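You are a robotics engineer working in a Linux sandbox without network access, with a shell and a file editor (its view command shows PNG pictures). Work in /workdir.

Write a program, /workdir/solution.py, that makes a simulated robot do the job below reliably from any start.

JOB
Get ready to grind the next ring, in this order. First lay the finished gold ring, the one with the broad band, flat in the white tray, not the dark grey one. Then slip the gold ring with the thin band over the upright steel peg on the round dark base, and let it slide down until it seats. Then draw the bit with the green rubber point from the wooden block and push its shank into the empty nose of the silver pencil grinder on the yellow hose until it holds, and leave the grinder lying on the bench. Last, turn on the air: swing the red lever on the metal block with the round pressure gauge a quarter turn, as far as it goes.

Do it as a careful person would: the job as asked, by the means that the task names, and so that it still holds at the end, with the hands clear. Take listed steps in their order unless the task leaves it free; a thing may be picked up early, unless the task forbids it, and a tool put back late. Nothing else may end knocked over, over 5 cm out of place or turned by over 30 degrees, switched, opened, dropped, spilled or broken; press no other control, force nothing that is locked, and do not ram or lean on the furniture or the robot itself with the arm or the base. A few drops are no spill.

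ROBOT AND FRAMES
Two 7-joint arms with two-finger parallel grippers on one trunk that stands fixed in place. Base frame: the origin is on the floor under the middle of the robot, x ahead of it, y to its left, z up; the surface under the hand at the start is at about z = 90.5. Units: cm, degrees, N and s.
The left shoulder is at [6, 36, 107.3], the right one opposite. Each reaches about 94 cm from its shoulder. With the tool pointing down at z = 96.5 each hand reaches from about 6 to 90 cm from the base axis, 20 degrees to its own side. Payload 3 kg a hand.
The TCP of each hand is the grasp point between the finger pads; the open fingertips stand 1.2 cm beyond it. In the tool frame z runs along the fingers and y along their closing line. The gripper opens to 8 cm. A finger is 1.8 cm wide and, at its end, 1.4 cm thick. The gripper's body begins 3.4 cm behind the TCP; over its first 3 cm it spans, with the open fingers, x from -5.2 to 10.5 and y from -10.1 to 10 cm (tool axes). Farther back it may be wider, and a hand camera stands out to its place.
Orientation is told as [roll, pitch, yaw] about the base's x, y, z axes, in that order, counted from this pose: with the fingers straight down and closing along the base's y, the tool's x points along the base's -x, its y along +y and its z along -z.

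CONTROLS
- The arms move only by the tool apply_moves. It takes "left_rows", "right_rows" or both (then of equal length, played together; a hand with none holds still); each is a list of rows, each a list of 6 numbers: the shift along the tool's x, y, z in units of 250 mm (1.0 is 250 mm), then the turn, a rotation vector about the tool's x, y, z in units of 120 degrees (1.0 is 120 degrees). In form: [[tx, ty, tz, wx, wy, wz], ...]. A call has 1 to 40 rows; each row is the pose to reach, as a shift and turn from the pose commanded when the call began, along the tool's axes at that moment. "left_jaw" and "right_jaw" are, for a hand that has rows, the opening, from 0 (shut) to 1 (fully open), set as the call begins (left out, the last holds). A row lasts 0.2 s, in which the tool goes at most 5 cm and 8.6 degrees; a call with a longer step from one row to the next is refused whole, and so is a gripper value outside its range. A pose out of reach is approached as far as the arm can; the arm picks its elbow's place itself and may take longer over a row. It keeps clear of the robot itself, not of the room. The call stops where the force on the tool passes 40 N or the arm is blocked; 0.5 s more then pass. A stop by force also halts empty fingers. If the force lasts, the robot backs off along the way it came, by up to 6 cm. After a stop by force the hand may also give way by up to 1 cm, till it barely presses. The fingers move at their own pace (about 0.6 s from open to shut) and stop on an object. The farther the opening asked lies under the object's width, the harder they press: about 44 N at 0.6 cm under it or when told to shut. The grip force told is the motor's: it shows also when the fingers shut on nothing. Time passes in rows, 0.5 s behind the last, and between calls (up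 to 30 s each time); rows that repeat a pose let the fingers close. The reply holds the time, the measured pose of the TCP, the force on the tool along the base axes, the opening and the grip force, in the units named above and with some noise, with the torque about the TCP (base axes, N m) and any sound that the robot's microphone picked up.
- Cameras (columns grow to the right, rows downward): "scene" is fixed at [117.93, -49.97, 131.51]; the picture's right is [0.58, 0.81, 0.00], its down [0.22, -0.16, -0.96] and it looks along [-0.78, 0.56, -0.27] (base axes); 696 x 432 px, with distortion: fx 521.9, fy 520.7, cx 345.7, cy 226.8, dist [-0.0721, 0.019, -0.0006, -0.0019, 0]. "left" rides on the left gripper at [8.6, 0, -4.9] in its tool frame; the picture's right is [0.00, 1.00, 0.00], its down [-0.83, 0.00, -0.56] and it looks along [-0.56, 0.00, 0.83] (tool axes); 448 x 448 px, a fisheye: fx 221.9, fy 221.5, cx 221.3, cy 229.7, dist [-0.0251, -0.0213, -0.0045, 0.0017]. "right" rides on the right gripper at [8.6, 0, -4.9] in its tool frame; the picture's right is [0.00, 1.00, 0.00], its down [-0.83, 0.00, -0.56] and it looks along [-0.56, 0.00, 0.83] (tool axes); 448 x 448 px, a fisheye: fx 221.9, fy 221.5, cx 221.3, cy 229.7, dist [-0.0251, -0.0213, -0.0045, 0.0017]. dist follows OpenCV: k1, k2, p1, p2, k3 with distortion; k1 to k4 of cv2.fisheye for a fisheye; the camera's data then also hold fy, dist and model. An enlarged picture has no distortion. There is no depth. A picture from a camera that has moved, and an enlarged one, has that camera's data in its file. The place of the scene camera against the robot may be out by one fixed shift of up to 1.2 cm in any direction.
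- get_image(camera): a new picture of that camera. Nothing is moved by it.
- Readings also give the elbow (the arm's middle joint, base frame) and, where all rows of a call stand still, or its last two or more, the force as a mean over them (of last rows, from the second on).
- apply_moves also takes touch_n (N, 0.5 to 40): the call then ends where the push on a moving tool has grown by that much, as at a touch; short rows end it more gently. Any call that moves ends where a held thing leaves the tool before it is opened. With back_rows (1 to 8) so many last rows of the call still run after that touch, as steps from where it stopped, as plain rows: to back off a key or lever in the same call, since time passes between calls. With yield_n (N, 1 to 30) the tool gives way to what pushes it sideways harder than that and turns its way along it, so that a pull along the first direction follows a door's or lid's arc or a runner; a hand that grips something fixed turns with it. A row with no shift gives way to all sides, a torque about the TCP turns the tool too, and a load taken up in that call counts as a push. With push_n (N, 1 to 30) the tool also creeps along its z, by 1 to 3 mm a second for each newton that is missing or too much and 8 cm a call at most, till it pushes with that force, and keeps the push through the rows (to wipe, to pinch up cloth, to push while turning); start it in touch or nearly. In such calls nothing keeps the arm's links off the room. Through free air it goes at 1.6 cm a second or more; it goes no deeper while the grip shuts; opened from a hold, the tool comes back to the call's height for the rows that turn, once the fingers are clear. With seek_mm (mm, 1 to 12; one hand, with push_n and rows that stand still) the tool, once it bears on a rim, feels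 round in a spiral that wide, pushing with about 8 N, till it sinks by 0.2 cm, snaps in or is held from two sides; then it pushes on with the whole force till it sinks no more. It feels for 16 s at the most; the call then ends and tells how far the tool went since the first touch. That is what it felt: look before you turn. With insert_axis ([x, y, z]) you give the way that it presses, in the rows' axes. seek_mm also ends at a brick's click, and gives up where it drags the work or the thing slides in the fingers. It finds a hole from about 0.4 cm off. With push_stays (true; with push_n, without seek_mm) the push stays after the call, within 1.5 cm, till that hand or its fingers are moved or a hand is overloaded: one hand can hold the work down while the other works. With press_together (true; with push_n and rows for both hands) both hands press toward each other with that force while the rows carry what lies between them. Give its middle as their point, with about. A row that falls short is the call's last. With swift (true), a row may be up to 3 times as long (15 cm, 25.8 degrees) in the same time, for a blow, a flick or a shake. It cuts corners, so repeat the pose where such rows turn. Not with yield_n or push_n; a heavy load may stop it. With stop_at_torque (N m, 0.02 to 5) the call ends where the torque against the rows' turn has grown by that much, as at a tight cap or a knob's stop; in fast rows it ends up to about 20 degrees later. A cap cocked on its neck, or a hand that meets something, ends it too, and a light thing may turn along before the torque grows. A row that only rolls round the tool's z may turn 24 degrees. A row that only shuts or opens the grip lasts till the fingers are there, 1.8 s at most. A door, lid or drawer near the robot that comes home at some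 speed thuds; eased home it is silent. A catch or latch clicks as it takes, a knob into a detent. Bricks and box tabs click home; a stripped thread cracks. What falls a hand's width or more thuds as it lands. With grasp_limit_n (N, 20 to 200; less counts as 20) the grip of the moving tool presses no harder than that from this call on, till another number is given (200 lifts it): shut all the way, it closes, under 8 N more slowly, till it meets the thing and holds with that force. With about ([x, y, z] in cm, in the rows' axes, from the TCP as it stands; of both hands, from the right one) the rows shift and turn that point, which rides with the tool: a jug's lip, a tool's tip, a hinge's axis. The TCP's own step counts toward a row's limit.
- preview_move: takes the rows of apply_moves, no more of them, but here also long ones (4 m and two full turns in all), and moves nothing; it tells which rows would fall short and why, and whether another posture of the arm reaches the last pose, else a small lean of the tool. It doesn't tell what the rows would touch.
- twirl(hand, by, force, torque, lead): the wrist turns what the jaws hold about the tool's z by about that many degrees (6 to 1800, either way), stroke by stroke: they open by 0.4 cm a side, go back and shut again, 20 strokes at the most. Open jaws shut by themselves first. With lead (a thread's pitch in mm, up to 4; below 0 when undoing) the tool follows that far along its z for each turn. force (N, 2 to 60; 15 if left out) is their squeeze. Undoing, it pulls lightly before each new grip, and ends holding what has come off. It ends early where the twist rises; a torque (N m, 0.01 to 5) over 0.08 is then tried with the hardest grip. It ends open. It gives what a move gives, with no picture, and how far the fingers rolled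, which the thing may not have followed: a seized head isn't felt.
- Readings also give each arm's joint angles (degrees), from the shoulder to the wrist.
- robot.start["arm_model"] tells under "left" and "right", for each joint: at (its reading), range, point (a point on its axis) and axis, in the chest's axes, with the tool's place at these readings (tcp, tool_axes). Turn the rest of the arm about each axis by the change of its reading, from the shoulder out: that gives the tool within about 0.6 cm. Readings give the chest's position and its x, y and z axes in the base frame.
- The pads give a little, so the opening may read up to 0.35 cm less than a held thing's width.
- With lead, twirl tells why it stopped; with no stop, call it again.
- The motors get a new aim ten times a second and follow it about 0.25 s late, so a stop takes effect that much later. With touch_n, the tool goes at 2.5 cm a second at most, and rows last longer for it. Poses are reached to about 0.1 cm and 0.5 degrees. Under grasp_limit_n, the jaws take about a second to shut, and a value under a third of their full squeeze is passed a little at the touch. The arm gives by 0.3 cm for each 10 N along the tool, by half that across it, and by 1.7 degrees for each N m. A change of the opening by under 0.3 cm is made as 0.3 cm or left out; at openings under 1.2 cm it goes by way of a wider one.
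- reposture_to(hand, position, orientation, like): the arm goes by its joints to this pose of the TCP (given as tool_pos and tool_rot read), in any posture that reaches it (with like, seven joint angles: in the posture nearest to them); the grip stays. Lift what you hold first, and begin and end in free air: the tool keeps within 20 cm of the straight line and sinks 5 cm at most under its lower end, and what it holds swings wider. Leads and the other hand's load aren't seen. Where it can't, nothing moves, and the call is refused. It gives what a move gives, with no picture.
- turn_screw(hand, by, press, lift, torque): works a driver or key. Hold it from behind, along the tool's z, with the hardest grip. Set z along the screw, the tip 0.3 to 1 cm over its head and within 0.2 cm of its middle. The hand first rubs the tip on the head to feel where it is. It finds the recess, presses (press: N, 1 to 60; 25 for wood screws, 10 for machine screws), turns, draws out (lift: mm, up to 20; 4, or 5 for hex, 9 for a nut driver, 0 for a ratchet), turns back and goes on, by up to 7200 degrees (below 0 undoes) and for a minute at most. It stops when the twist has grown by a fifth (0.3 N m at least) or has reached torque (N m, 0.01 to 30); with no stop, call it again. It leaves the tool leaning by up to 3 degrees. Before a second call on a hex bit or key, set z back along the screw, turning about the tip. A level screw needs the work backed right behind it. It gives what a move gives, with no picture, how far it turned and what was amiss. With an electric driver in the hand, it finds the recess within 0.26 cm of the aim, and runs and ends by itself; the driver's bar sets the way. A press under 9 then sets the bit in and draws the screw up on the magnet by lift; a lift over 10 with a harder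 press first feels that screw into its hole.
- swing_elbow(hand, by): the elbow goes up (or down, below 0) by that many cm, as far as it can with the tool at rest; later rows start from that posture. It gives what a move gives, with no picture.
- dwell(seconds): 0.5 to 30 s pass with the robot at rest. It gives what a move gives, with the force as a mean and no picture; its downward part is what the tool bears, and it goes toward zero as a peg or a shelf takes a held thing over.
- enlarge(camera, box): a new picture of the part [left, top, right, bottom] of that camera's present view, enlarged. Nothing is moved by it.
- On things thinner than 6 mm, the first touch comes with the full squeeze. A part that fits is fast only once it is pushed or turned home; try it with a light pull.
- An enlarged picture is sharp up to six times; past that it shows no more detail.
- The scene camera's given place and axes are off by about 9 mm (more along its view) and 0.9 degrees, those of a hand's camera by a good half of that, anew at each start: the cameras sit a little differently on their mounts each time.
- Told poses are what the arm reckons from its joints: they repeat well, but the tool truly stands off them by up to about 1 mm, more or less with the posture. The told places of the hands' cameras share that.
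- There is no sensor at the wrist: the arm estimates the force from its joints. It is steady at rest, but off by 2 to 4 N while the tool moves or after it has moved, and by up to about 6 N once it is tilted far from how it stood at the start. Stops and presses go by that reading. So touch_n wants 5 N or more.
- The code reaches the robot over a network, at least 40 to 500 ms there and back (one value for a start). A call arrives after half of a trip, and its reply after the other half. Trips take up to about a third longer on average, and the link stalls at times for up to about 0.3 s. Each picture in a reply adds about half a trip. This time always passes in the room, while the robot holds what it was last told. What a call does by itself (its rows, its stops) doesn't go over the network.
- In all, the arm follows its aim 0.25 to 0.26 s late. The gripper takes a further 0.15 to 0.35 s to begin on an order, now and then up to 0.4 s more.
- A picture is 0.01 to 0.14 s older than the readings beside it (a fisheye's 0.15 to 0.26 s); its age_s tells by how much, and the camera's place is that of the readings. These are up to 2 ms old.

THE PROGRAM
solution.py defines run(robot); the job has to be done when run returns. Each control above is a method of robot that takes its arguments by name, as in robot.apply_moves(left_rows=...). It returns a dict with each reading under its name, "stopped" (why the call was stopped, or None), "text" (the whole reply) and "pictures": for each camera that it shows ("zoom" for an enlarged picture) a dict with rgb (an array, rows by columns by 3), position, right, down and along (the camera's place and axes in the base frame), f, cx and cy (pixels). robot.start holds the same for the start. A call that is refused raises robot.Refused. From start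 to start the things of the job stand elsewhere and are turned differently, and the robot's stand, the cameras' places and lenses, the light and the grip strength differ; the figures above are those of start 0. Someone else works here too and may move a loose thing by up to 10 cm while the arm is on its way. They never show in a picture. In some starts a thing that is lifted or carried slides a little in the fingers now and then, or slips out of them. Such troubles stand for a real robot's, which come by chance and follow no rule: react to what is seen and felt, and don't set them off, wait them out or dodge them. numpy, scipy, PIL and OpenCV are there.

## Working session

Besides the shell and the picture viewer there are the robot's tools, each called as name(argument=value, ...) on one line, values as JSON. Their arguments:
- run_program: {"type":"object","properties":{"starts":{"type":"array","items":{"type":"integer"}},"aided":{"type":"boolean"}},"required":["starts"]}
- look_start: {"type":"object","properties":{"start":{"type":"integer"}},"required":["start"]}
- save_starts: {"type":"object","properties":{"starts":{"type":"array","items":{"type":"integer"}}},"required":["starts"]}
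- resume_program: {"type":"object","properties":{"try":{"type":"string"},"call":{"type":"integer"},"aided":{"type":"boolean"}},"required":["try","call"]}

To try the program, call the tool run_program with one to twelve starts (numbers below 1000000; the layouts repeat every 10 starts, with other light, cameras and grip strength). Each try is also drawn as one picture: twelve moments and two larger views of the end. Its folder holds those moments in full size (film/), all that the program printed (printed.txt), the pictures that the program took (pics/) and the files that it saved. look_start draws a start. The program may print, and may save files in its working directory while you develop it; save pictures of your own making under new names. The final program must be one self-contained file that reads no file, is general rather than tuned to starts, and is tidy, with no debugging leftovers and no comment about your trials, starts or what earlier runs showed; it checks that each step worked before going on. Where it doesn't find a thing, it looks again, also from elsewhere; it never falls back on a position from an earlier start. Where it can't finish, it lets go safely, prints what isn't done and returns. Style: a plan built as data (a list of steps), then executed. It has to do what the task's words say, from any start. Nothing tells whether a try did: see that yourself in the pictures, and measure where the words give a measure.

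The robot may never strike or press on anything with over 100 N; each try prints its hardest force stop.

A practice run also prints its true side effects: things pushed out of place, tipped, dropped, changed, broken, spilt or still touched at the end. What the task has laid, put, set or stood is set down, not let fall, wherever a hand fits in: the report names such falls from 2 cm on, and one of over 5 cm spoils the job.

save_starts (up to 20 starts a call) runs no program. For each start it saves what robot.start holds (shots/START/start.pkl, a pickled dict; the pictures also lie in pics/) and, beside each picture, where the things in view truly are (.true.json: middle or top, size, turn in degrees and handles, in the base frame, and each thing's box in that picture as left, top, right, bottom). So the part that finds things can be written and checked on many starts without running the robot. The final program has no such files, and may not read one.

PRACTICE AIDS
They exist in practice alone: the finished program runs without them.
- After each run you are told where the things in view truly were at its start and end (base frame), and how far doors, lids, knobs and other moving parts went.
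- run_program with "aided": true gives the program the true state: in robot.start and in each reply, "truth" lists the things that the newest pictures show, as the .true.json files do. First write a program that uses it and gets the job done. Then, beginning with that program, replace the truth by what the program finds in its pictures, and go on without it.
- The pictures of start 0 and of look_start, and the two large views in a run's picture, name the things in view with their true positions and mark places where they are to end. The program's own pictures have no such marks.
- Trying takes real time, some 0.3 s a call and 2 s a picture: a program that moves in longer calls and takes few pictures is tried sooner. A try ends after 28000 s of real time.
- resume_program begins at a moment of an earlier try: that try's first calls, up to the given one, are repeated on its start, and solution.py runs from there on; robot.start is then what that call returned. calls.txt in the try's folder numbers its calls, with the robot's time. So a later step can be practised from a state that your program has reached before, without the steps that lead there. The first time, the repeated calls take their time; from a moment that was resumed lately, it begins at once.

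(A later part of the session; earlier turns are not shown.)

```bash
cd /workdir && ls src dev runs | head -120 && wc -l src/*.py
```

```text
dev:
build.sh
cal004.pkl
dbg.py
dbg2.py
e1.py
e2.py
e3.py
e4.py
e5.py
e6.py
e7.py
e8.py
e9.py
env.py
lg.sh
lib0.py
mk.sh
mont.py
old
ov.py
show.py
sub.py
t1.py
t2.py
t3.py
t_align.py
t_bit.py
t_bit2.py
t_bit3.py
t_cal.py
t_cal2.py
t_clear.py
t_dim.py
t_find.py
t_held.py
t_nose.py
t_nose2.py
t_peg.py
t_ring.py
t_ring2.py
t_ring3.py
t_search.py
t_tray.py
x_dropbit.py
x_dropgrinder.py
x_dropring.py
x_rlook.py

runs:
002_start1
003_start0
004_start0
004_start1
004_start2
004_start3
004_start7
004_start8
005_start0
006_start0
007_start0
008_start0
009_start0
010_start1
011_start0
012_start0
013_start20
014_start21
014_start22
014_start23
014_start24
014_start25
014_start26
014_start27
014_start28
014_start29
015_start30
016_start31
016_start32
016_start33
016_start34
016_start35
016_start36
016_start37
016_start38
016_start39
017_start40
017_start41
018_start41
018_start42
019_start41
019_start42
020_start43
020_start44
020_start45
021_start43
021_start44
021_start45
022_start46
022_start47
022_start48
022_start49
022_start50
022_start51
022_start52
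022_start53
023_start46
024_start44
024_start47
024_start52

src:
00_head.py
10_view.py
20_calib.py
30_fit.py
35_shapes.py
40_search.py
45_measure.py
50_hand.py
   24 src/00_head.py
  213 src/10_view.py
   69 src/20_calib.py
   93 src/30_fit.py
   73 src/35_shapes.py
   74 src/40_search.py
  181 src/45_measure.py
  227 src/50_hand.py
  466 src/60_job.py
   45 src/70_plan.py
 1465 total
```

```bash
cd /workdir && cat src/00_head.py src/50_hand.py src/70_plan.py
```

```text
"""Gets the bench ready for grinding: lays the broad ring in the white tray, slips the thin ring over the peg, pushes
the green bit into the pencil grinder and turns on the air. Units are cm, degrees and N, in the robot's base frame."""

import copy
from collections import namedtuple
from itertools import cycle, product

import cv2
import numpy as np
from scipy.optimize import least_squares
from scipy.spatial.transform import Rotation

BENCH_Z = 90.5


class Setback(Exception):
    """Something didn't work out this time."""


def require(condition, otherwise):
    if not condition:
        raise Setback(otherwise)


# ---------------------------------------------------------------- the hands

CAMERA_AXES = np.array([[0.0, 1.0, 0.0], [-0.827, 0.0, -0.5622], [-0.5622, 0.0, 0.827]])
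STILL = [[0.0] * 6] * 3
CLEAR = 12.3  # over the bench, the height of a TCP whose fingers pass over the peg and the gauge
WIDTHS = {"ring": (1.75, 2.35), "bit": (0.35, 0.75), "grinder": (1.25, 1.75), "fallen thing": (0.1, 4.3)}

# Parts of the bench that a hand can come down on, by their middle and half size.
Area = namedtuple("Area", "middle half")
NEAR_PART, FAR_PART, RIGHT_PART = Area((50, 19), (21, 41)), Area((83, 11), (12, 20)), Area((62, -20), (24, 20))
OPEN_PART = Area((50, 24), (8, 16))

# For each hand: where it waits, the spot that it learns its camera's mount from, and the places and leans from which
# that camera overlooks its side of the bench.
Beat = namedtuple("Beat", "rest spot stations")
BEATS = {"left": Beat((52, 34, 112), (53, 21), [((44, 44, 116), -10), ((44, 20, 116), -10), ((44, -2, 116), -10),
                                                ((68, 8, 116), 5), ((64, 36, 116), 5)]),
         "right": Beat((42, -42, 122), (52, -16), [((50, -12, 116), -5), ((62, -16, 116), 8)])}
OTHER_STANDPOINTS = [(0, 0, 0), (4, 6, -2), (-4, -3, 1)]
# The (yaw, lean, roll) of the tool and the camera's distance for the pictures that show how the camera is mounted.
MOUNT_POSES = [((-70, 0, 0), 24), ((-30, -30, 0), 22), ((0, -5, 22), 25), ((0, -15, 0), 32), ((0, 12, 0), 26),
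               ((0, -5, -22), 25), ((70, 0, 0), 24)]


def pinching(point, axes):
    """The TCP's place at which the lowest edge of the fingertips is on this point."""
    return point - axes @ [np.clip(-3 * axes[2, 0], -0.9, 0.9), 0, 1.2]


class Hand:
    """One arm with its gripper and camera."""

    def __init__(self, robot, side, readings):
        self.robot, self.side, self.readings, self.beat = robot, side, readings, BEATS[side]
        self.lens = robot.start["pictures"][side]
        self.eye = self.to_tool(self.lens["position"])
        self.mount, self.cast, self.bench = None, 0.0, BENCH_Z
        self.overview, self.surveys = [], 0
        self.load, self.taken_at = None, None

    def reading(self, name):
        return np.array(self.readings[f"{self.side}_{name}"], float)

    @property
    def place(self):
        return self.reading("tool_pos")

    @property
    def axes(self):
        return Rotation.from_euler("xyz", self.reading("tool_rot"), degrees=True).as_matrix() @ FINGERS_DOWN

    @property
    def width(self):
        return float(self.reading("width"))

    def to_tool(self, points):
        return (np.asarray(points, float) - self.place) @ self.axes

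    def from_tool(self, points):
        return self.place + np.asarray(points, float) @ self.axes.T

    def over(self, point, height):
        """The point at this height over the bench."""
        return at_height(point, self.bench + height)

    def rows(self, places, axes=None, stride=4.0, turn=7.5):
        """Rows along straight lines through these places, turning to `axes` on the way to the first."""
        swing = Rotation.from_matrix(np.eye(3) if axes is None else self.axes.T @ axes).as_rotvec(degrees=True)
        rows, start = [], np.zeros(6)
        for goal in (np.r_[self.to_tool(place), swing] for place in places):
            count = int(np.ceil(max(1, np.linalg.norm((goal - start)[:3]) / stride, np.linalg.norm((goal - start)[3:]) / turn)))
            rows += (np.linspace(start, goal, count + 1)[1:] / np.repeat([25, 120], 3)).tolist()
            start = goal
        return rows

    def play(self, rows, opening=None, **options):
        options[f"{self.side}_rows"] = rows
        if opening is not None:
            options[f"{self.side}_jaw"] = opening / 8
        reply = self.robot.apply_moves(**options)
        self.readings.update(reply)
        return reply

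    def move(self, place, axes=None, stride=4.0, turn=7.5, **options):
        """A straight move; returns why it stopped early, if it did."""
        rows = self.rows([place], axes, stride, turn)
        for _ in range(len(rows) // 39):
            stopped = self.play(rows[:39], **options)["stopped"]
            if stopped:
                return stopped
            rows = self.rows([place], axes, stride, turn)
        return self.play(rows[:39] + rows[:39][-1:], **options)["stopped"]

    def go(self, place, axes=None, within=0.6, **options):
        """A straight move that has to arrive."""
        stopped = self.move(place, axes, **options)
        require(not stopped, f"the {self.side} hand stopped: {stopped}")
        require(np.linalg.norm(self.place - place) < within, f"the {self.side} hand can't reach {np.round(place)}")

    def settle(self, place, axes=None, **options):
        for _ in range(3):
            self.go(place, axes, **options)
            if np.linalg.norm(self.place - place) < 0.05:
                break

    def feel(self, place, touch=8.0, stride=0.4):
        """Creeps towards a place; returns whether it touched something on the way."""
        return bool(self.move(place, stride=stride, touch_n=touch))

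    def touch_down(self, place):
        """Comes down till it touches, which is expected about at this place."""
        if not self.feel(place + UP * 0.7):
            self.feel(place - UP * 0.9, touch=5.0, stride=0.09)

    def rise(self):
        if self.place[2] < self.bench + CLEAR - 0.3:
            self.go(self.over(self.place, CLEAR), within=1.5, stride=2.0)

    def travel(self, place, axes=None, **options):
        """To a place in the free air above the bench, by way of a clear height."""
        self.rise()
        if axes is not None and abs(heading(-axes[:, 0]) - heading(-self.axes[:, 0])) > 170:
            self.go(self.place, facing(), within=5.0)
        self.go(place, axes, within=5.0, stride=2.5 if self.load else 4.0, **options)

    def park(self):
        if apart(self.place, self.beat.rest) > 1:
            self.rise()
            if self.place[2] < self.beat.rest[2] + 5:
                self.move(self.place - self.axes[:, 2] * 6, stride=2.5)
            self.travel(np.array(self.beat.rest, float), facing())

    def holds(self, thing):
        return self.load == thing and WIDTHS[thing][0] < self.width < WIDTHS[thing][1]

    def take(self, thing):
        self.play(STILL, 0.0)
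        self.load, self.taken_at = thing, (self.place, self.axes)
        require(self.holds(thing), f"the fingers didn't close on the {thing}")

    def pinch(self, point, axes, opening):
        """Brings the open fingers down around a point on a surface; returns whether their tips got down to it."""
        place = pinching(point, axes)
        self.travel(self.over(place, CLEAR), axes, opening=opening)
        if not self.feel(place + UP * 2.5, stride=0.5):
            self.touch_down(place)
        return self.place[2] < place[2] + 0.3

    def release(self):
        self.play(STILL, self.width + 1.3)
        self.load = None

    def set_down(self, place, axes):
        """Lowers the load, from above, till it is borne about where this pose puts it, and lets go."""
        self.travel(self.over(place, CLEAR), axes, turn=5.0)
        self.touch_down(place)
        held = self.holds(self.load)
        self.release()
        self.rise()
        return held

    def put_back(self):
        """Leaves the hand empty, with whatever it still holds set down where it was taken."""
        if self.load and self.width > 0.1:
            self.set_down(*self.taken_at)
        self.load = None

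    def take_picture(self, box=None):
        if box is None:
            picture = self.robot.get_image(camera=self.side)["pictures"][self.side]
        else:
            picture = self.robot.enlarge(camera=self.side, box=box)["pictures"]["zoom"]
        return View({**picture, "position": self.from_tool(self.eye)}, self.mount, self.cast)

    def look(self, point, radius):
        """An enlarged picture of what lies within `radius` of a point."""
        right, down, ahead = CAMERA_AXES @ self.axes.T
        whole = View({**self.lens, "position": self.from_tool(self.eye), "right": right, "down": down, "along": ahead}, self.mount)
        half = int(np.clip(whole.focal[0] * np.arctan2(radius, np.linalg.norm(point - whole.eye)), 24, 125))
        u, v = np.clip(np.round(whole.project(point)), half, len(whole.rgb) - half).astype(int).tolist()
        return self.take_picture([u - half, v - half, u + half, v + half])

    def calibrate(self):
        """Learns how the camera sits on the hand, the bench's height and its tone, from several looks at one spot."""
        spot, pictures = self.over(self.beat.spot, 0), []
        for angles, distance in MOUNT_POSES:
            axes = facing(*angles)
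            ray = unit(CAMERA_AXES[2] - 0.14 * CAMERA_AXES[1])
            self.travel(spot - axes @ (self.eye + ray * distance), axes)
            pictures.append(self.take_picture([106, 85, 336, 315]).picture)
        self.mount, self.bench = fit_mount(pictures, spot)
        self.cast = bench_tone([View(picture, self.mount) for picture in pictures], spot)

    def survey(self):
        """Overlooks the hand's side of the bench, each time from other standpoints."""
        shift, views = OTHER_STANDPOINTS[self.surveys % len(OTHER_STANDPOINTS)], []
        self.surveys += 1
        for station, lean in self.beat.stations:
            self.travel(np.add(station, shift, dtype=float), facing(0, lean))
            views.append(self.take_picture())
        self.overview = views

    def likely(self, pattern, area, count=1):
        """Where the last survey shows a pattern in a part of the bench."""
        if not self.overview:
            self.survey()
        return search(pattern, self.overview, self.over(area.middle, 0), np.array(area.half), count)

    def find(self, name, patterns, areas, confirm, count=2):
        """What `confirm` makes of the first likely place at which it sees the thing from close by."""
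        for _ in OTHER_STANDPOINTS:
            for area, pattern in product(areas, patterns):
                for place, yaw in self.likely(pattern, area, count):
                    found = confirm(place, yaw)
                    if found is not None:
                        return found
            self.overview = []
        raise Setback(f"the {name} can't be found")

    def spot(self, pattern, point, radius, play):
        """A close look at a point, and the pattern's place and heading within `play` of it, if it shows there."""
        view = self.look(point, radius)
        for place, yaw in search(pattern, [view], self.over(point, 0), play):
            return view, place, yaw
        return view, None, None


# ---------------------------------------------------------------- the plan

Step = namedtuple("Step", "aim actions check")
PLAN = [
    Step("learn how the cameras sit on the hands", [(Job.calibrate,)], Job.calibrated),
    Step("lay the broad ring flat in the white tray",
         [(Job.pick_ring, BROAD_BAND), (Job.lay_in_tray,)], Job.ring_lies_in_tray),
    Step("slip the thin ring over the peg", [(Job.pick_ring, THIN_BAND), (Job.slip_over_peg,)], Job.ring_sits_on_peg),
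    Step("push the green bit into the grinder's nose",
         [(Job.find_air_block,), (Job.take_bit,), (Job.take_grinder,), (Job.push_bit_home,)], Job.bit_is_home),
    Step("leave the grinder lying on the bench", [(Job.lay_grinder_down,)], Job.grinder_is_laid),
    Step("turn on the air", [(Job.swing_lever,)], Job.air_is_on),
]
TRIES = 5


def carry_out(job, step, mishaps):
    """Tries a step till its check holds; returns whether it does."""
    for attempt in range(TRIES):
        try:
            if attempt:
                job.regroup()
                if step.check(job):
                    return True
            for action, *arguments in step.actions:
                action(job, *arguments)
            require(step.check(job), "the check failed")
            return True
        except mishaps as why:
            print(f"Setback while trying to {step.aim}: {why}")
    return False


def run(robot):
    job, mishaps, left_to_do = Job(robot), (Setback, robot.Refused), list(PLAN)
    while left_to_do and carry_out(job, left_to_do[0], mishaps):
        left_to_do.pop(0)
    for _ in range(3):
        try:
            job.regroup()
            job.leave()
            break
        except mishaps as why:
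            print(f"Setback while clearing the hands: {why}")
    print("Not done: " + "; ".join(step.aim for step in left_to_do) if left_to_do else "All done.")
```

```bash
cd /workdir && cat src/60_job.py
```

```text
# ---------------------------------------------------------------- the job

SHOULDER, WRIST, REACH = np.array([6.0, 36.0, 107.3]), 21.0, 78.0
GRIPPER_BOXES = np.array([[(-5.2, -10, -30), (5.2, 10, -3.4)], [(0, -2.5, -30), (10.5, 2.5, -3.4)]])
RING_OPENING, BIT_OPENING = 3.4, 1.6
GRINDER_GRIP = 6.8  # from the nose, ahead of the throttle collar
CROSSWISE = Rod(np.array([-0.9, 0.0, 0.87]), np.array([1.0, 0.0, 0.0]))  # a bit taken off the bench, in the tool's frame
HOME_SHANK = 1.7  # no more of the shank than this shows when the bit is home
PUSHES = [(0.0, 20), (0.25, 25), (-0.25, 25), (0.0, 30)]  # try by try: the aim's shift towards the camera, and the force


def gap(points, low, high):
    """The least distance of points from a box."""
    return np.linalg.norm(np.maximum(np.maximum(low - points, points - high), 0), axis=1).min(initial=9.0)


class Job:
    """The actions and checks that the plan is made of. An action is skipped where its end is already reached."""

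    def __init__(self, robot):
        readings = dict(robot.start)
        self.left, self.right = Hand(robot, "left", readings), Hand(robot, "right", readings)
        self.laid_at = self.peg = self.lever = self.shut_yaw = None
        self.bit = self.nose = self.nose_at_rest = None
        self.pushes = cycle(PUSHES)
        self.shank_entered = self.grinder_laid = False

    # -- getting ready, and carrying on after a setback

    def calibrate(self):
        for hand, other in ((self.left, self.right), (self.right, self.left)):
            if hand.mount is None:
                other.park()
                hand.calibrate()
        self.right.park()

    def calibrated(self):
        return self.left.mount is not None and self.right.mount is not None

    def regroup(self):
        for hand in (self.left, self.right):
            hand.overview = []
            if hand.load == "fallen thing" or hand.load and not hand.holds(hand.load):
                hand.put_back()
            hand.rise()

    def leave(self):
        for hand in (self.left, self.right):
            hand.put_back()
            hand.park()

    # -- room for the left hand

    def roomiest(self, point, options, opening):
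        """Of these (axes, cost) options for pinching at a point, the axes that keep best off the peg and the tray."""
        hand, things = self.left, [np.zeros((0, 3))]
        for post, _ in hand.likely(PEG, NEAR_PART):
            foot = self.peg if self.peg is not None and apart(self.peg, post) < 2.5 else hand.over(post, 0)
            things += [*turned(foot, UP, [(PEG_BASE, 3.55), *[(z, 0.65) for z in np.linspace(2, PEG_HEIGHT, 8)]])]
        for middle, yaw in hand.likely(TRAY, NEAR_PART):
            corners = tray_parts(hand.over(middle, 0), yaw)[0][0][1]
            things += [*np.linspace(corners, np.roll(corners, 1, 0), 20)]
        things, fingers = np.concatenate(things), np.array([0.9, opening / 2 + 1.4, 1.1])

        def merit(option):
            axes, cost = option
            place = pinching(point, axes)
            near = (things - place) @ axes
            spare = REACH - apart(place - axes[:, 2] * WRIST, SHOULDER)
            over_bench = place[2] + axes[2] @ GRIPPER_BOXES[1, 1] - hand.bench
            room = min(spare, over_bench, *[gap(near, *box) for box in GRIPPER_BOXES])
            return 20 * min(room, 0.7) + min(room, 3) + 8 * min(gap(near, fingers * [-1, -1, -4], fingers), 1) - cost

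        return max(options, key=merit)[0]

    def upright(self, point, stub=None):
        """Axes with the fingers straight down that suit a ring at this point, so that no pad meets its stub."""
        options = [(facing(yaw), abs(yaw) / 200 + (0 if stub is None else max(abs(wrap(yaw - stub, 180)) - 20, 0) / 10))
                   for yaw in range(-90, 91, 10)]
        return self.roomiest(point, options, RING_OPENING)

    def move_clear(self, grips):
        """Takes a fallen thing by the first grip for which the fingers get down, lays it on a bare spot, and returns
        that spot. A grip is a point, the headings allowed for the hand, its opening, and its heading at the spot."""
        hand = self.left
        spots = hand.likely(CLEARING, OPEN_PART)
        require(spots, "the bench has no bare spot")
        for point, yaws, opening, yaw_there in grips:
            options = [(facing(yaw, lean), abs(yaw) / 100 + abs(lean) / 10)
                       for yaw in wrap(yaws) if abs(yaw - heading(point - SHOULDER)) < 135 for lean in (0, 20, 30, -20, -40)]
            axes = self.roomiest(point, options, opening)
            if hand.pinch(point, axes, opening):
                hand.take("fallen thing")
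                axes = spin(UP, yaw_there - heading(-axes[:, 0])) @ axes
                require(hand.set_down(pinching(spots[0][0], axes), axes), "it has slipped out again")
                return spots[0][0]
        raise Setback("the fingers don't get down beside what has fallen")

    # -- the rings

    def ring_near(self, place, radius, band):
        """The ring with this band that lies about there, on the bench or on the peg's base, and the picture of it."""
        view, place, _ = self.left.spot(RING, place, radius, radius - 1.2)
        if place is None:
            return None
        raised = view.on_level(view.project(place), place[2] + PEG_BASE)
        ring = measure_ring(view, [self.left.over(place, 0.1), self.left.over(raised, PEG_BASE)])
        return (ring, view) if ring and same_band(ring, band) else None

    def pick_ring(self, band):
        hand = self.left
        if hand.holds("ring"):
            return

        def posts_near(place):
            return [post for post, _ in hand.likely(PEG, NEAR_PART) if apart(post, place) < 6.8]

        def confirm(place, _=None):
            yaw = sum(np.clip(heading(post - place), -90, 90) for post in posts_near(place))
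            hand.travel(hand.over(place, CLEAR), facing(yaw), opening=RING_OPENING)
            return self.ring_near(place, 2.8, band)

        ring, view = hand.find("ring", [RING], [NEAR_PART], confirm, count=4)
        if posts_near(ring.middle):
            self.find_peg()
            level = PEG_BASE if ring.middle[2] > hand.bench + 1.2 else 0
            seen = confirm(self.move_clear([(hand.over(ring.middle, level), np.arange(-135, 136, 15), 2.9, 0)]))
            require(seen, "the ring has rolled away")
            ring, view = seen
        hand.go(hand.over(ring.middle, CLEAR), self.upright(hand.over(ring.middle, 0), stub_heading(view, ring)))
        require(not hand.feel(hand.over(ring.middle, 4.0), stride=0.5), "something is in the hand's way")
        seen = self.ring_near(ring.middle, 2.2, band)
        require(seen, "the ring is no longer there")
        hand.settle(hand.over(seen[0].middle, 3.2))
        hand.touch_down(hand.over(seen[0].middle, 1.2))
        require(hand.place[2] < hand.bench + 2.0, "the fingers don't get down beside the ring")
        hand.take("ring")
        hand.go(hand.place + UP * 2.5, stride=1.0)
        if not same_band(self.held_ring(), band):
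            hand.put_back()
            raise Setback("that was the other ring")

    def held_ring(self):
        """The ring in the fingers. Where it doesn't stand out from what is behind it, the hand turns and looks again."""
        hand = self.left
        for turn in (0, 45, -45):
            if turn:
                hand.travel(hand.over(hand.place, CLEAR), facing(heading(hand.place - SHOULDER) + turn))
            require(hand.holds("ring"), "the ring has slipped out")
            foot, fingers = hand.from_tool([0, 0, 1.35]), finger_parts(hand.place, hand.axes, hand.width)
            ring = measure_ring(hand.look(foot, 2.0), [foot], -hand.axes[:, 2], fingers, rise=0.3, tilt=0.1)
            if ring and angle_between(ring.axis, -hand.axes[:, 2]) < 20:
                return ring
        hand.put_back()
        raise Setback("the ring sits badly in the fingers")

    def pose_for_ring(self, ring, middle):
        """The pose that holds the ring level, with its middle there."""
        level = turn_onto(ring.axis, UP) if angle_between(ring.axis, UP) > 4 else np.eye(3)
        return middle + level @ (self.left.place - ring.middle), level @ self.left.axes

    def tray_near(self, place):
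        view, place, yaw = self.left.spot(TRAY, place, 11.0, 3.0)
        return None if place is None else measure_tray(view, self.left.over(place, 0), yaw)

    def lay_in_tray(self):
        hand = self.left

        def confirm(place, _):
            hand.travel(hand.over(place, CLEAR), self.upright(hand.over(place, 0.3)))
            return self.tray_near(place)

        middle = hand.over(hand.find("white tray", [TRAY], [NEAR_PART], confirm).place, 0.3 + BROAD_BAND / 2)
        require(hand.set_down(*self.pose_for_ring(self.held_ring(), middle)), "the ring slipped out over the tray")
        self.laid_at = middle

    def ring_lies_in_tray(self):
        if self.laid_at is None or self.left.load:
            return False
        self.left.travel(self.left.over(self.laid_at, CLEAR))
        tray, seen = self.tray_near(self.laid_at), self.ring_near(self.laid_at, 3.0, BROAD_BAND)
        return bool(tray and seen and (np.abs((seen[0].middle - tray.place) @ spin(UP, tray.yaw)) < [5.4, 3.4, 1.2]).all())

    def peg_near(self, place):
        hand = self.left
        view, place, _ = hand.spot(PEG, hand.over(place, 3.0), 6.0, 2.0)
        return None if place is None else measure_peg(view, hand.over(place, 0), finger_parts(hand.place, hand.axes, 0.0))

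    def find_peg(self):
        def confirm(place, _):
            self.left.travel(self.left.over(place, CLEAR), facing())
            return self.peg_near(place)

        self.peg = self.left.find("peg", [PEG], [NEAR_PART], confirm)

    def slip_over_peg(self):
        hand = self.left
        self.find_peg()
        for _ in range(3):
            ring = self.held_ring()
            place, axes = self.pose_for_ring(ring, self.peg + UP * (PEG_HEIGHT + 1.6))
            far = apart(place, hand.place) > 1.0 or angle_between(axes[:, 2], hand.axes[:, 2]) > 3
            hand.settle(place, axes, stride=1.5)
            if not far:
                break
            self.peg = self.peg_near(self.peg)
            require(self.peg is not None, "the peg is no longer there")
        hand.feel(place - UP * 4.4, touch=6.0, stride=0.3)
        require(hand.place[2] < place[2] - 2.6, "the ring caught on the top of the peg")
        hand.release()
        hand.rise()

    def ring_sits_on_peg(self):
        hand = self.left
        if hand.load:
            return False
        self.find_peg()
        seat = self.peg + UP * 4.6
        post = [(turned(self.peg, UP, [(5.8, 0.76), (PEG_HEIGHT, 0.61)]), None)]
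        ring = measure_ring(hand.look(seat, 2.2), [seat], hidden=post, shift=0.06, rise=0.4, tilt=0.06)
        return bool(ring and apart(ring.middle, seat) < 0.3 and ring.middle[2] < seat[2] + 0.7)

    # -- the bit and the grinder

    def find_air_block(self):
        """The grinder's hose starts at the block, so the lever on it tells where the grinder can be held up."""
        if self.lever is None:
            self.left.park()
            self.find_lever()

    def bit_near(self, place, _=None):
        """The bit that stands or lies about there, from looks from two sides."""
        hand, outward = self.left, heading(place - SHOULDER)
        for _ in range(2):
            views = []
            for side in (-35, 35):
                hand.travel(hand.over(place, 12.5) - 3 * along(outward), facing(outward + side, 15), opening=2.5)
                views.append(hand.look(place, 4.2))
            place, aim = green_spot(views), place
            if place is None or np.linalg.norm(place - aim) > 8:
                return None
            if place[2] > hand.bench + 3.2:
                return measure_bit(views, place, [-UP], BIT_STANDING, shift=0.2, tilt=(0.05, 0.05))
            if np.linalg.norm(place - aim) < 1.5:
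                break
        return measure_bit(views, place, map(along, range(0, 360, 15)), BIT_LENGTH, shift=0.35, tilt=(0.12, 0.025))

    def take_bit(self):
        hand = self.left
        if hand.holds("bit"):
            return
        self.put_grinder_back()
        self.right.park()
        bit = hand.find("green bit", [BIT, FALLEN_BIT], [FAR_PART, NEAR_PART], self.bit_near, count=1)
        if bit.axis[2] < -0.8:
            self.draw_bit(bit)
        else:
            self.pick_bit_up(bit)
        hand.go(hand.over(hand.place, CLEAR + 2), stride=2.0)
        require(hand.holds("bit"), "the bit has slipped out")

    def draw_bit(self, bit):
        hand = self.left
        hand.go(bit.tip + UP * 2.8, facing(heading(bit.tip - SHOULDER), 22), stride=2.5)
        head = bit.tip + bit.axis * 0.95
        bit = measure_bit([hand.look(head, 2.5)], head, [bit.axis], BIT_STANDING, shift=0.12, tilt=(0.02, 0.02))
        require(bit, "the bit is no longer there")
        grip = bit.tip + bit.axis * 0.75
        hand.settle(grip + UP * 2.5)
        require(not hand.feel(grip), "something is in the fingers' way")
        hand.take("bit")
        self.bit = Rod(hand.to_tool(bit.tip) * [1, 0, 1], unit(bit.axis @ hand.axes * [1, 0, 1]))
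        hand.go(hand.place - hand.axes @ self.bit.axis * 3.0, stride=0.5)

    def pick_bit_up(self, bit):
        """Moves a fallen bit clear, by its sides or its ends, then takes its head with the shank across the fingers."""
        hand, yaws = self.left, heading(bit.axis) + np.array([0, 180])

        def under(length, aside=0.0):
            point = bit.tip + bit.axis * length + across(bit.axis)[0] * aside
            return at_height(point, max(point[2] - 0.4, hand.bench))

        grips = [(under(length), yaws, BIT_OPENING, 90) for length in (1.0, 3.4, 2.2)]
        grips += [(under(BIT_LENGTH / 2, aside), yaws + 90, BIT_LENGTH + 0.8, 0) for aside in (0, 0.55, -0.55)]
        bit = self.bit_near(self.move_clear(grips))
        require(bit, "the bit has rolled away")
        reached = hand.pinch(hand.over(bit.tip + bit.axis * 0.9, 0), facing(heading(-bit.axis)), BIT_OPENING)
        require(reached, "the fingers don't get down beside the bit")
        hand.take("bit")
        self.bit = CROSSWISE

    def find_grinder(self):
        hand = self.right

        def confirm(tip, yaw):
            hand.travel(hand.over(tip - along(yaw) * 4.8, 16.0), facing(yaw, -15), opening=3.4)
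            middle = tip - along(yaw) * 7.0
            view = hand.look(middle, 11.0)
            for tip, yaw in search(GRINDER, [view], hand.over(tip, 0), 3.0):
                return measure_grinder(view, hand.over(tip, 1.0), yaw)

        return hand.find("grinder", [GRINDER], [Area(self.lever.place + [-4, 24, 0], (20, 14))], confirm)

    def take_grinder(self):
        hand = self.right
        if hand.holds("grinder"):
            return
        self.left.park()
        nose = self.find_grinder()
        grip = nose.tip - nose.axis * GRINDER_GRIP
        hand.go(hand.over(grip, 5.0), facing(heading(nose.axis)), stride=3.0)
        hand.touch_down(hand.over(grip, 1.2))
        require(hand.place[2] < hand.bench + 1.9, "the fingers don't get down beside the grinder")
        hand.go(hand.place + UP * 0.1)
        hand.take("grinder")
        self.nose = Rod(hand.to_tool(nose.tip) * [1, 0, 1], unit(nose.axis @ hand.axes * [1, 0, 1]))
        self.nose_at_rest = self.nose_at_rest or self.nose_now()
        hand.go(hand.place + UP * 6, stride=1.5)
        require(hand.holds("grinder"), "the grinder has slipped out")

    def put_grinder_back(self):
        """Lays a held grinder where it first lay; returns whether it was held till it lay."""
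        if not self.right.holds("grinder"):
            return False
        self.left.park()
        rest, level = self.nose_at_rest, facing(heading(self.nose_at_rest.axis))
        axes = turn_onto(level @ self.nose.axis, rest.axis) @ level
        return self.right.set_down(rest.tip - axes @ self.nose.tip, axes)

    def nose_now(self):
        return Rod(self.right.from_tool(self.nose.tip), self.right.axes @ self.nose.axis)

    def sight_nose(self, wide=False):
        """Takes the nose's place in the right hand anew, from a look with the left camera, and returns that view."""
        right, nose = self.right, self.nose_now()
        view = self.left.look(nose.tip - nose.axis * 0.5, 4.0 if wide else 2.6)
        slips = [(0, 0), *[(slide, pitch) for slide in (-1.2, -0.6, 0, 0.6) for pitch in (-10, -5, 0, 5, 10) if wide]]
        turns = [(slide, spin(right.axes[:, 1], pitch)) for slide, pitch in slips]
        nose = measure_nose(view, [Rod(right.place + turn @ (nose.tip + nose.axis * slide - right.place), turn @ nose.axis)
                                   for slide, turn in turns])
        require(nose, "the grinder's nose isn't where the hand held it")
        self.nose = Rod(right.to_tool(nose.tip), nose.axis @ right.axes)
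        return view

    def sight_bit(self):
        hand = self.left
        require(hand.holds("bit"), "the bit has slipped out")
        if self.bit is CROSSWISE:
            return True
        view = hand.look(hand.from_tool(self.bit.tip + self.bit.axis * 2.2), 3.0)
        bit = measure_held_bit(view.seen_from(hand.place, hand.axes), self.bit)
        self.bit = bit or self.bit
        return bit is not None

    def before_nose(self, distance, axes=None):
        """The left hand's pose that has the shank's end this far before the nose, in line with it."""
        nose = self.nose_now()
        if axes is None:
            axes = frame_of(-nose.axis, [0.0, 0.57, -0.82]) @ frame_of(self.bit.axis, SIDEWAYS).T
        return nose.tip + nose.axis * distance - axes @ (self.bit.tip + self.bit.axis * BIT_LENGTH), axes

    def line_up(self):
        """A bit held along the fingers meets the nose from the left; one held across them meets it from ahead."""
        left, right = self.left, self.right
        if self.bit is CROSSWISE:
            right.go(right.over(self.lever.place + [-11, 26, 0], 16.0), facing(0, 0, 58), stride=1.5, turn=5.0)
        else:
            right.go(right.over(self.lever.place + [-8, 24, 0], 12.5), facing(90, 35), stride=1.5, turn=5.0)
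        place, axes = self.before_nose(3.5)
        left.go(place - axes[:, 2] * 6, axes, stride=3.0)
        left.go(place, stride=2.0)
        self.sight_nose(wide=True)
        self.sight_bit()
        _, axes = self.before_nose(1.2)
        for distance in (1.2, 1.6, 2.2, 0.9):
            left.settle(*self.before_nose(distance, axes), stride=1.5)
            self.sight_nose()
            if self.sight_bit() and np.linalg.norm(self.before_nose(distance, axes)[0] - left.place) < 0.4:
                break
        return self.before_nose(0.7, axes)

    def push_bit_home(self):
        hand = self.left
        place, axes = self.line_up()
        axis, (shift, force) = self.nose_now().axis, next(self.pushes)
        aside = np.cross(axis, np.cross(hand.from_tool(hand.eye) - self.nose_now().tip, axis))
        hand.settle(place + unit(aside) * shift, axes, stride=0.5)
        try:
            require(hand.feel(hand.place - axis * 1.7, touch=6.0, stride=0.12), "the shank met nothing")
            self.shank_entered = True
            reply = hand.play(STILL, push_n=force, seek_mm=3, insert_axis=(-axis @ hand.axes).tolist())
            require("snap" in (reply.get("heard") or ""), "the bit didn't snap in")
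            require(bare_shank(self.sight_nose(wide=True), self.nose_now()) < HOME_SHANK, "the bit didn't go home")
            hand.go(hand.place + axis * 0.1 * np.clip(hand.reading("wrist_force") @ axis - 1, 0, 2))
            hand.release()
        finally:
            hand.move(hand.place + self.nose_now().axis * 3.0, stride=1.0)

    def bit_is_home(self):
        if self.left.load or not self.shank_entered:
            return False
        if self.right.holds("grinder"):
            self.shank_entered = bare_shank(self.sight_nose(), self.nose_now()) < HOME_SHANK
        else:
            self.left.park()
            self.shank_entered = self.lying_grinder_has_bit()
        return self.shank_entered

    def lay_grinder_down(self):
        self.take_grinder()
        require(self.put_grinder_back(), "the grinder slipped out")
        self.grinder_laid = True

    def grinder_is_laid(self):
        return self.grinder_laid and self.lying_grinder_has_bit()

    def lying_grinder_has_bit(self):
        nose = self.find_grinder()
        head = nose.tip + nose.axis * 2.1
        return self.right.look(head, 3.0).tint("green", Plan(head, 0.5, 0.05, head[2]).points).mean() > 0.2

    # -- the air

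    def lever_near(self, middle):
        view, middle, yaw = self.right.spot(LEVER, middle, 5.0, 2.0)
        return None if middle is None else measure_lever(view, middle, yaw)

    def find_lever(self):
        hand = self.right

        def confirm(middle, _):
            hand.travel(middle + [-6.0, 6.0, 12.0], facing(-20))
            return self.lever_near(middle)

        self.lever = hand.find("red lever", [LEVER], [RIGHT_PART], confirm)
        if self.shut_yaw is None:
            self.shut_yaw = self.lever.yaw

    def swing_lever(self):
        """Pushes the lever round, near its end, with a corner of the shut fingers."""
        hand = self.right
        self.find_lever()
        about = spin(UP, self.shut_yaw + 90)
        axes = about @ spin([0, 1, 0], -4) @ spin([1, 0, 0], 12) @ facing(-90)

        def pushing(angle, clearance=0.0):
            corner = self.lever.place + 4.2 * along(self.shut_yaw + angle) - (0.5 + clearance) * along(self.shut_yaw + angle + 90)
            return corner - about @ [1.4, 0.9, 0.75] - axes[:, 2] * 1.25

        done = max(wrap(self.lever.yaw - self.shut_yaw), 0)
        hand.go(pushing(done, 0.8) + about @ [-1, 0, 9], axes, opening=0.0)
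        hand.go(pushing(done, 0.8) + UP * 2.5, stride=2.0)
        try:
            require(not hand.feel(pushing(done, 0.8), stride=0.5), "something is in the fingers' way")
            arc = [pushing(angle) for angle in np.linspace(done, max(done, 80), 9)]
            if not hand.play(hand.rows(arc, stride=0.5), touch_n=20)["stopped"]:
                hand.feel(pushing(90, -0.6), touch=10.0, stride=0.1)
                hand.move(pushing(90, 0.6), stride=1.0)
        finally:
            hand.move(hand.place + about @ [-1, 0, 9])

    def air_is_on(self):
        self.find_lever()
        return wrap(self.lever.yaw - self.shut_yaw) > 87.5
```

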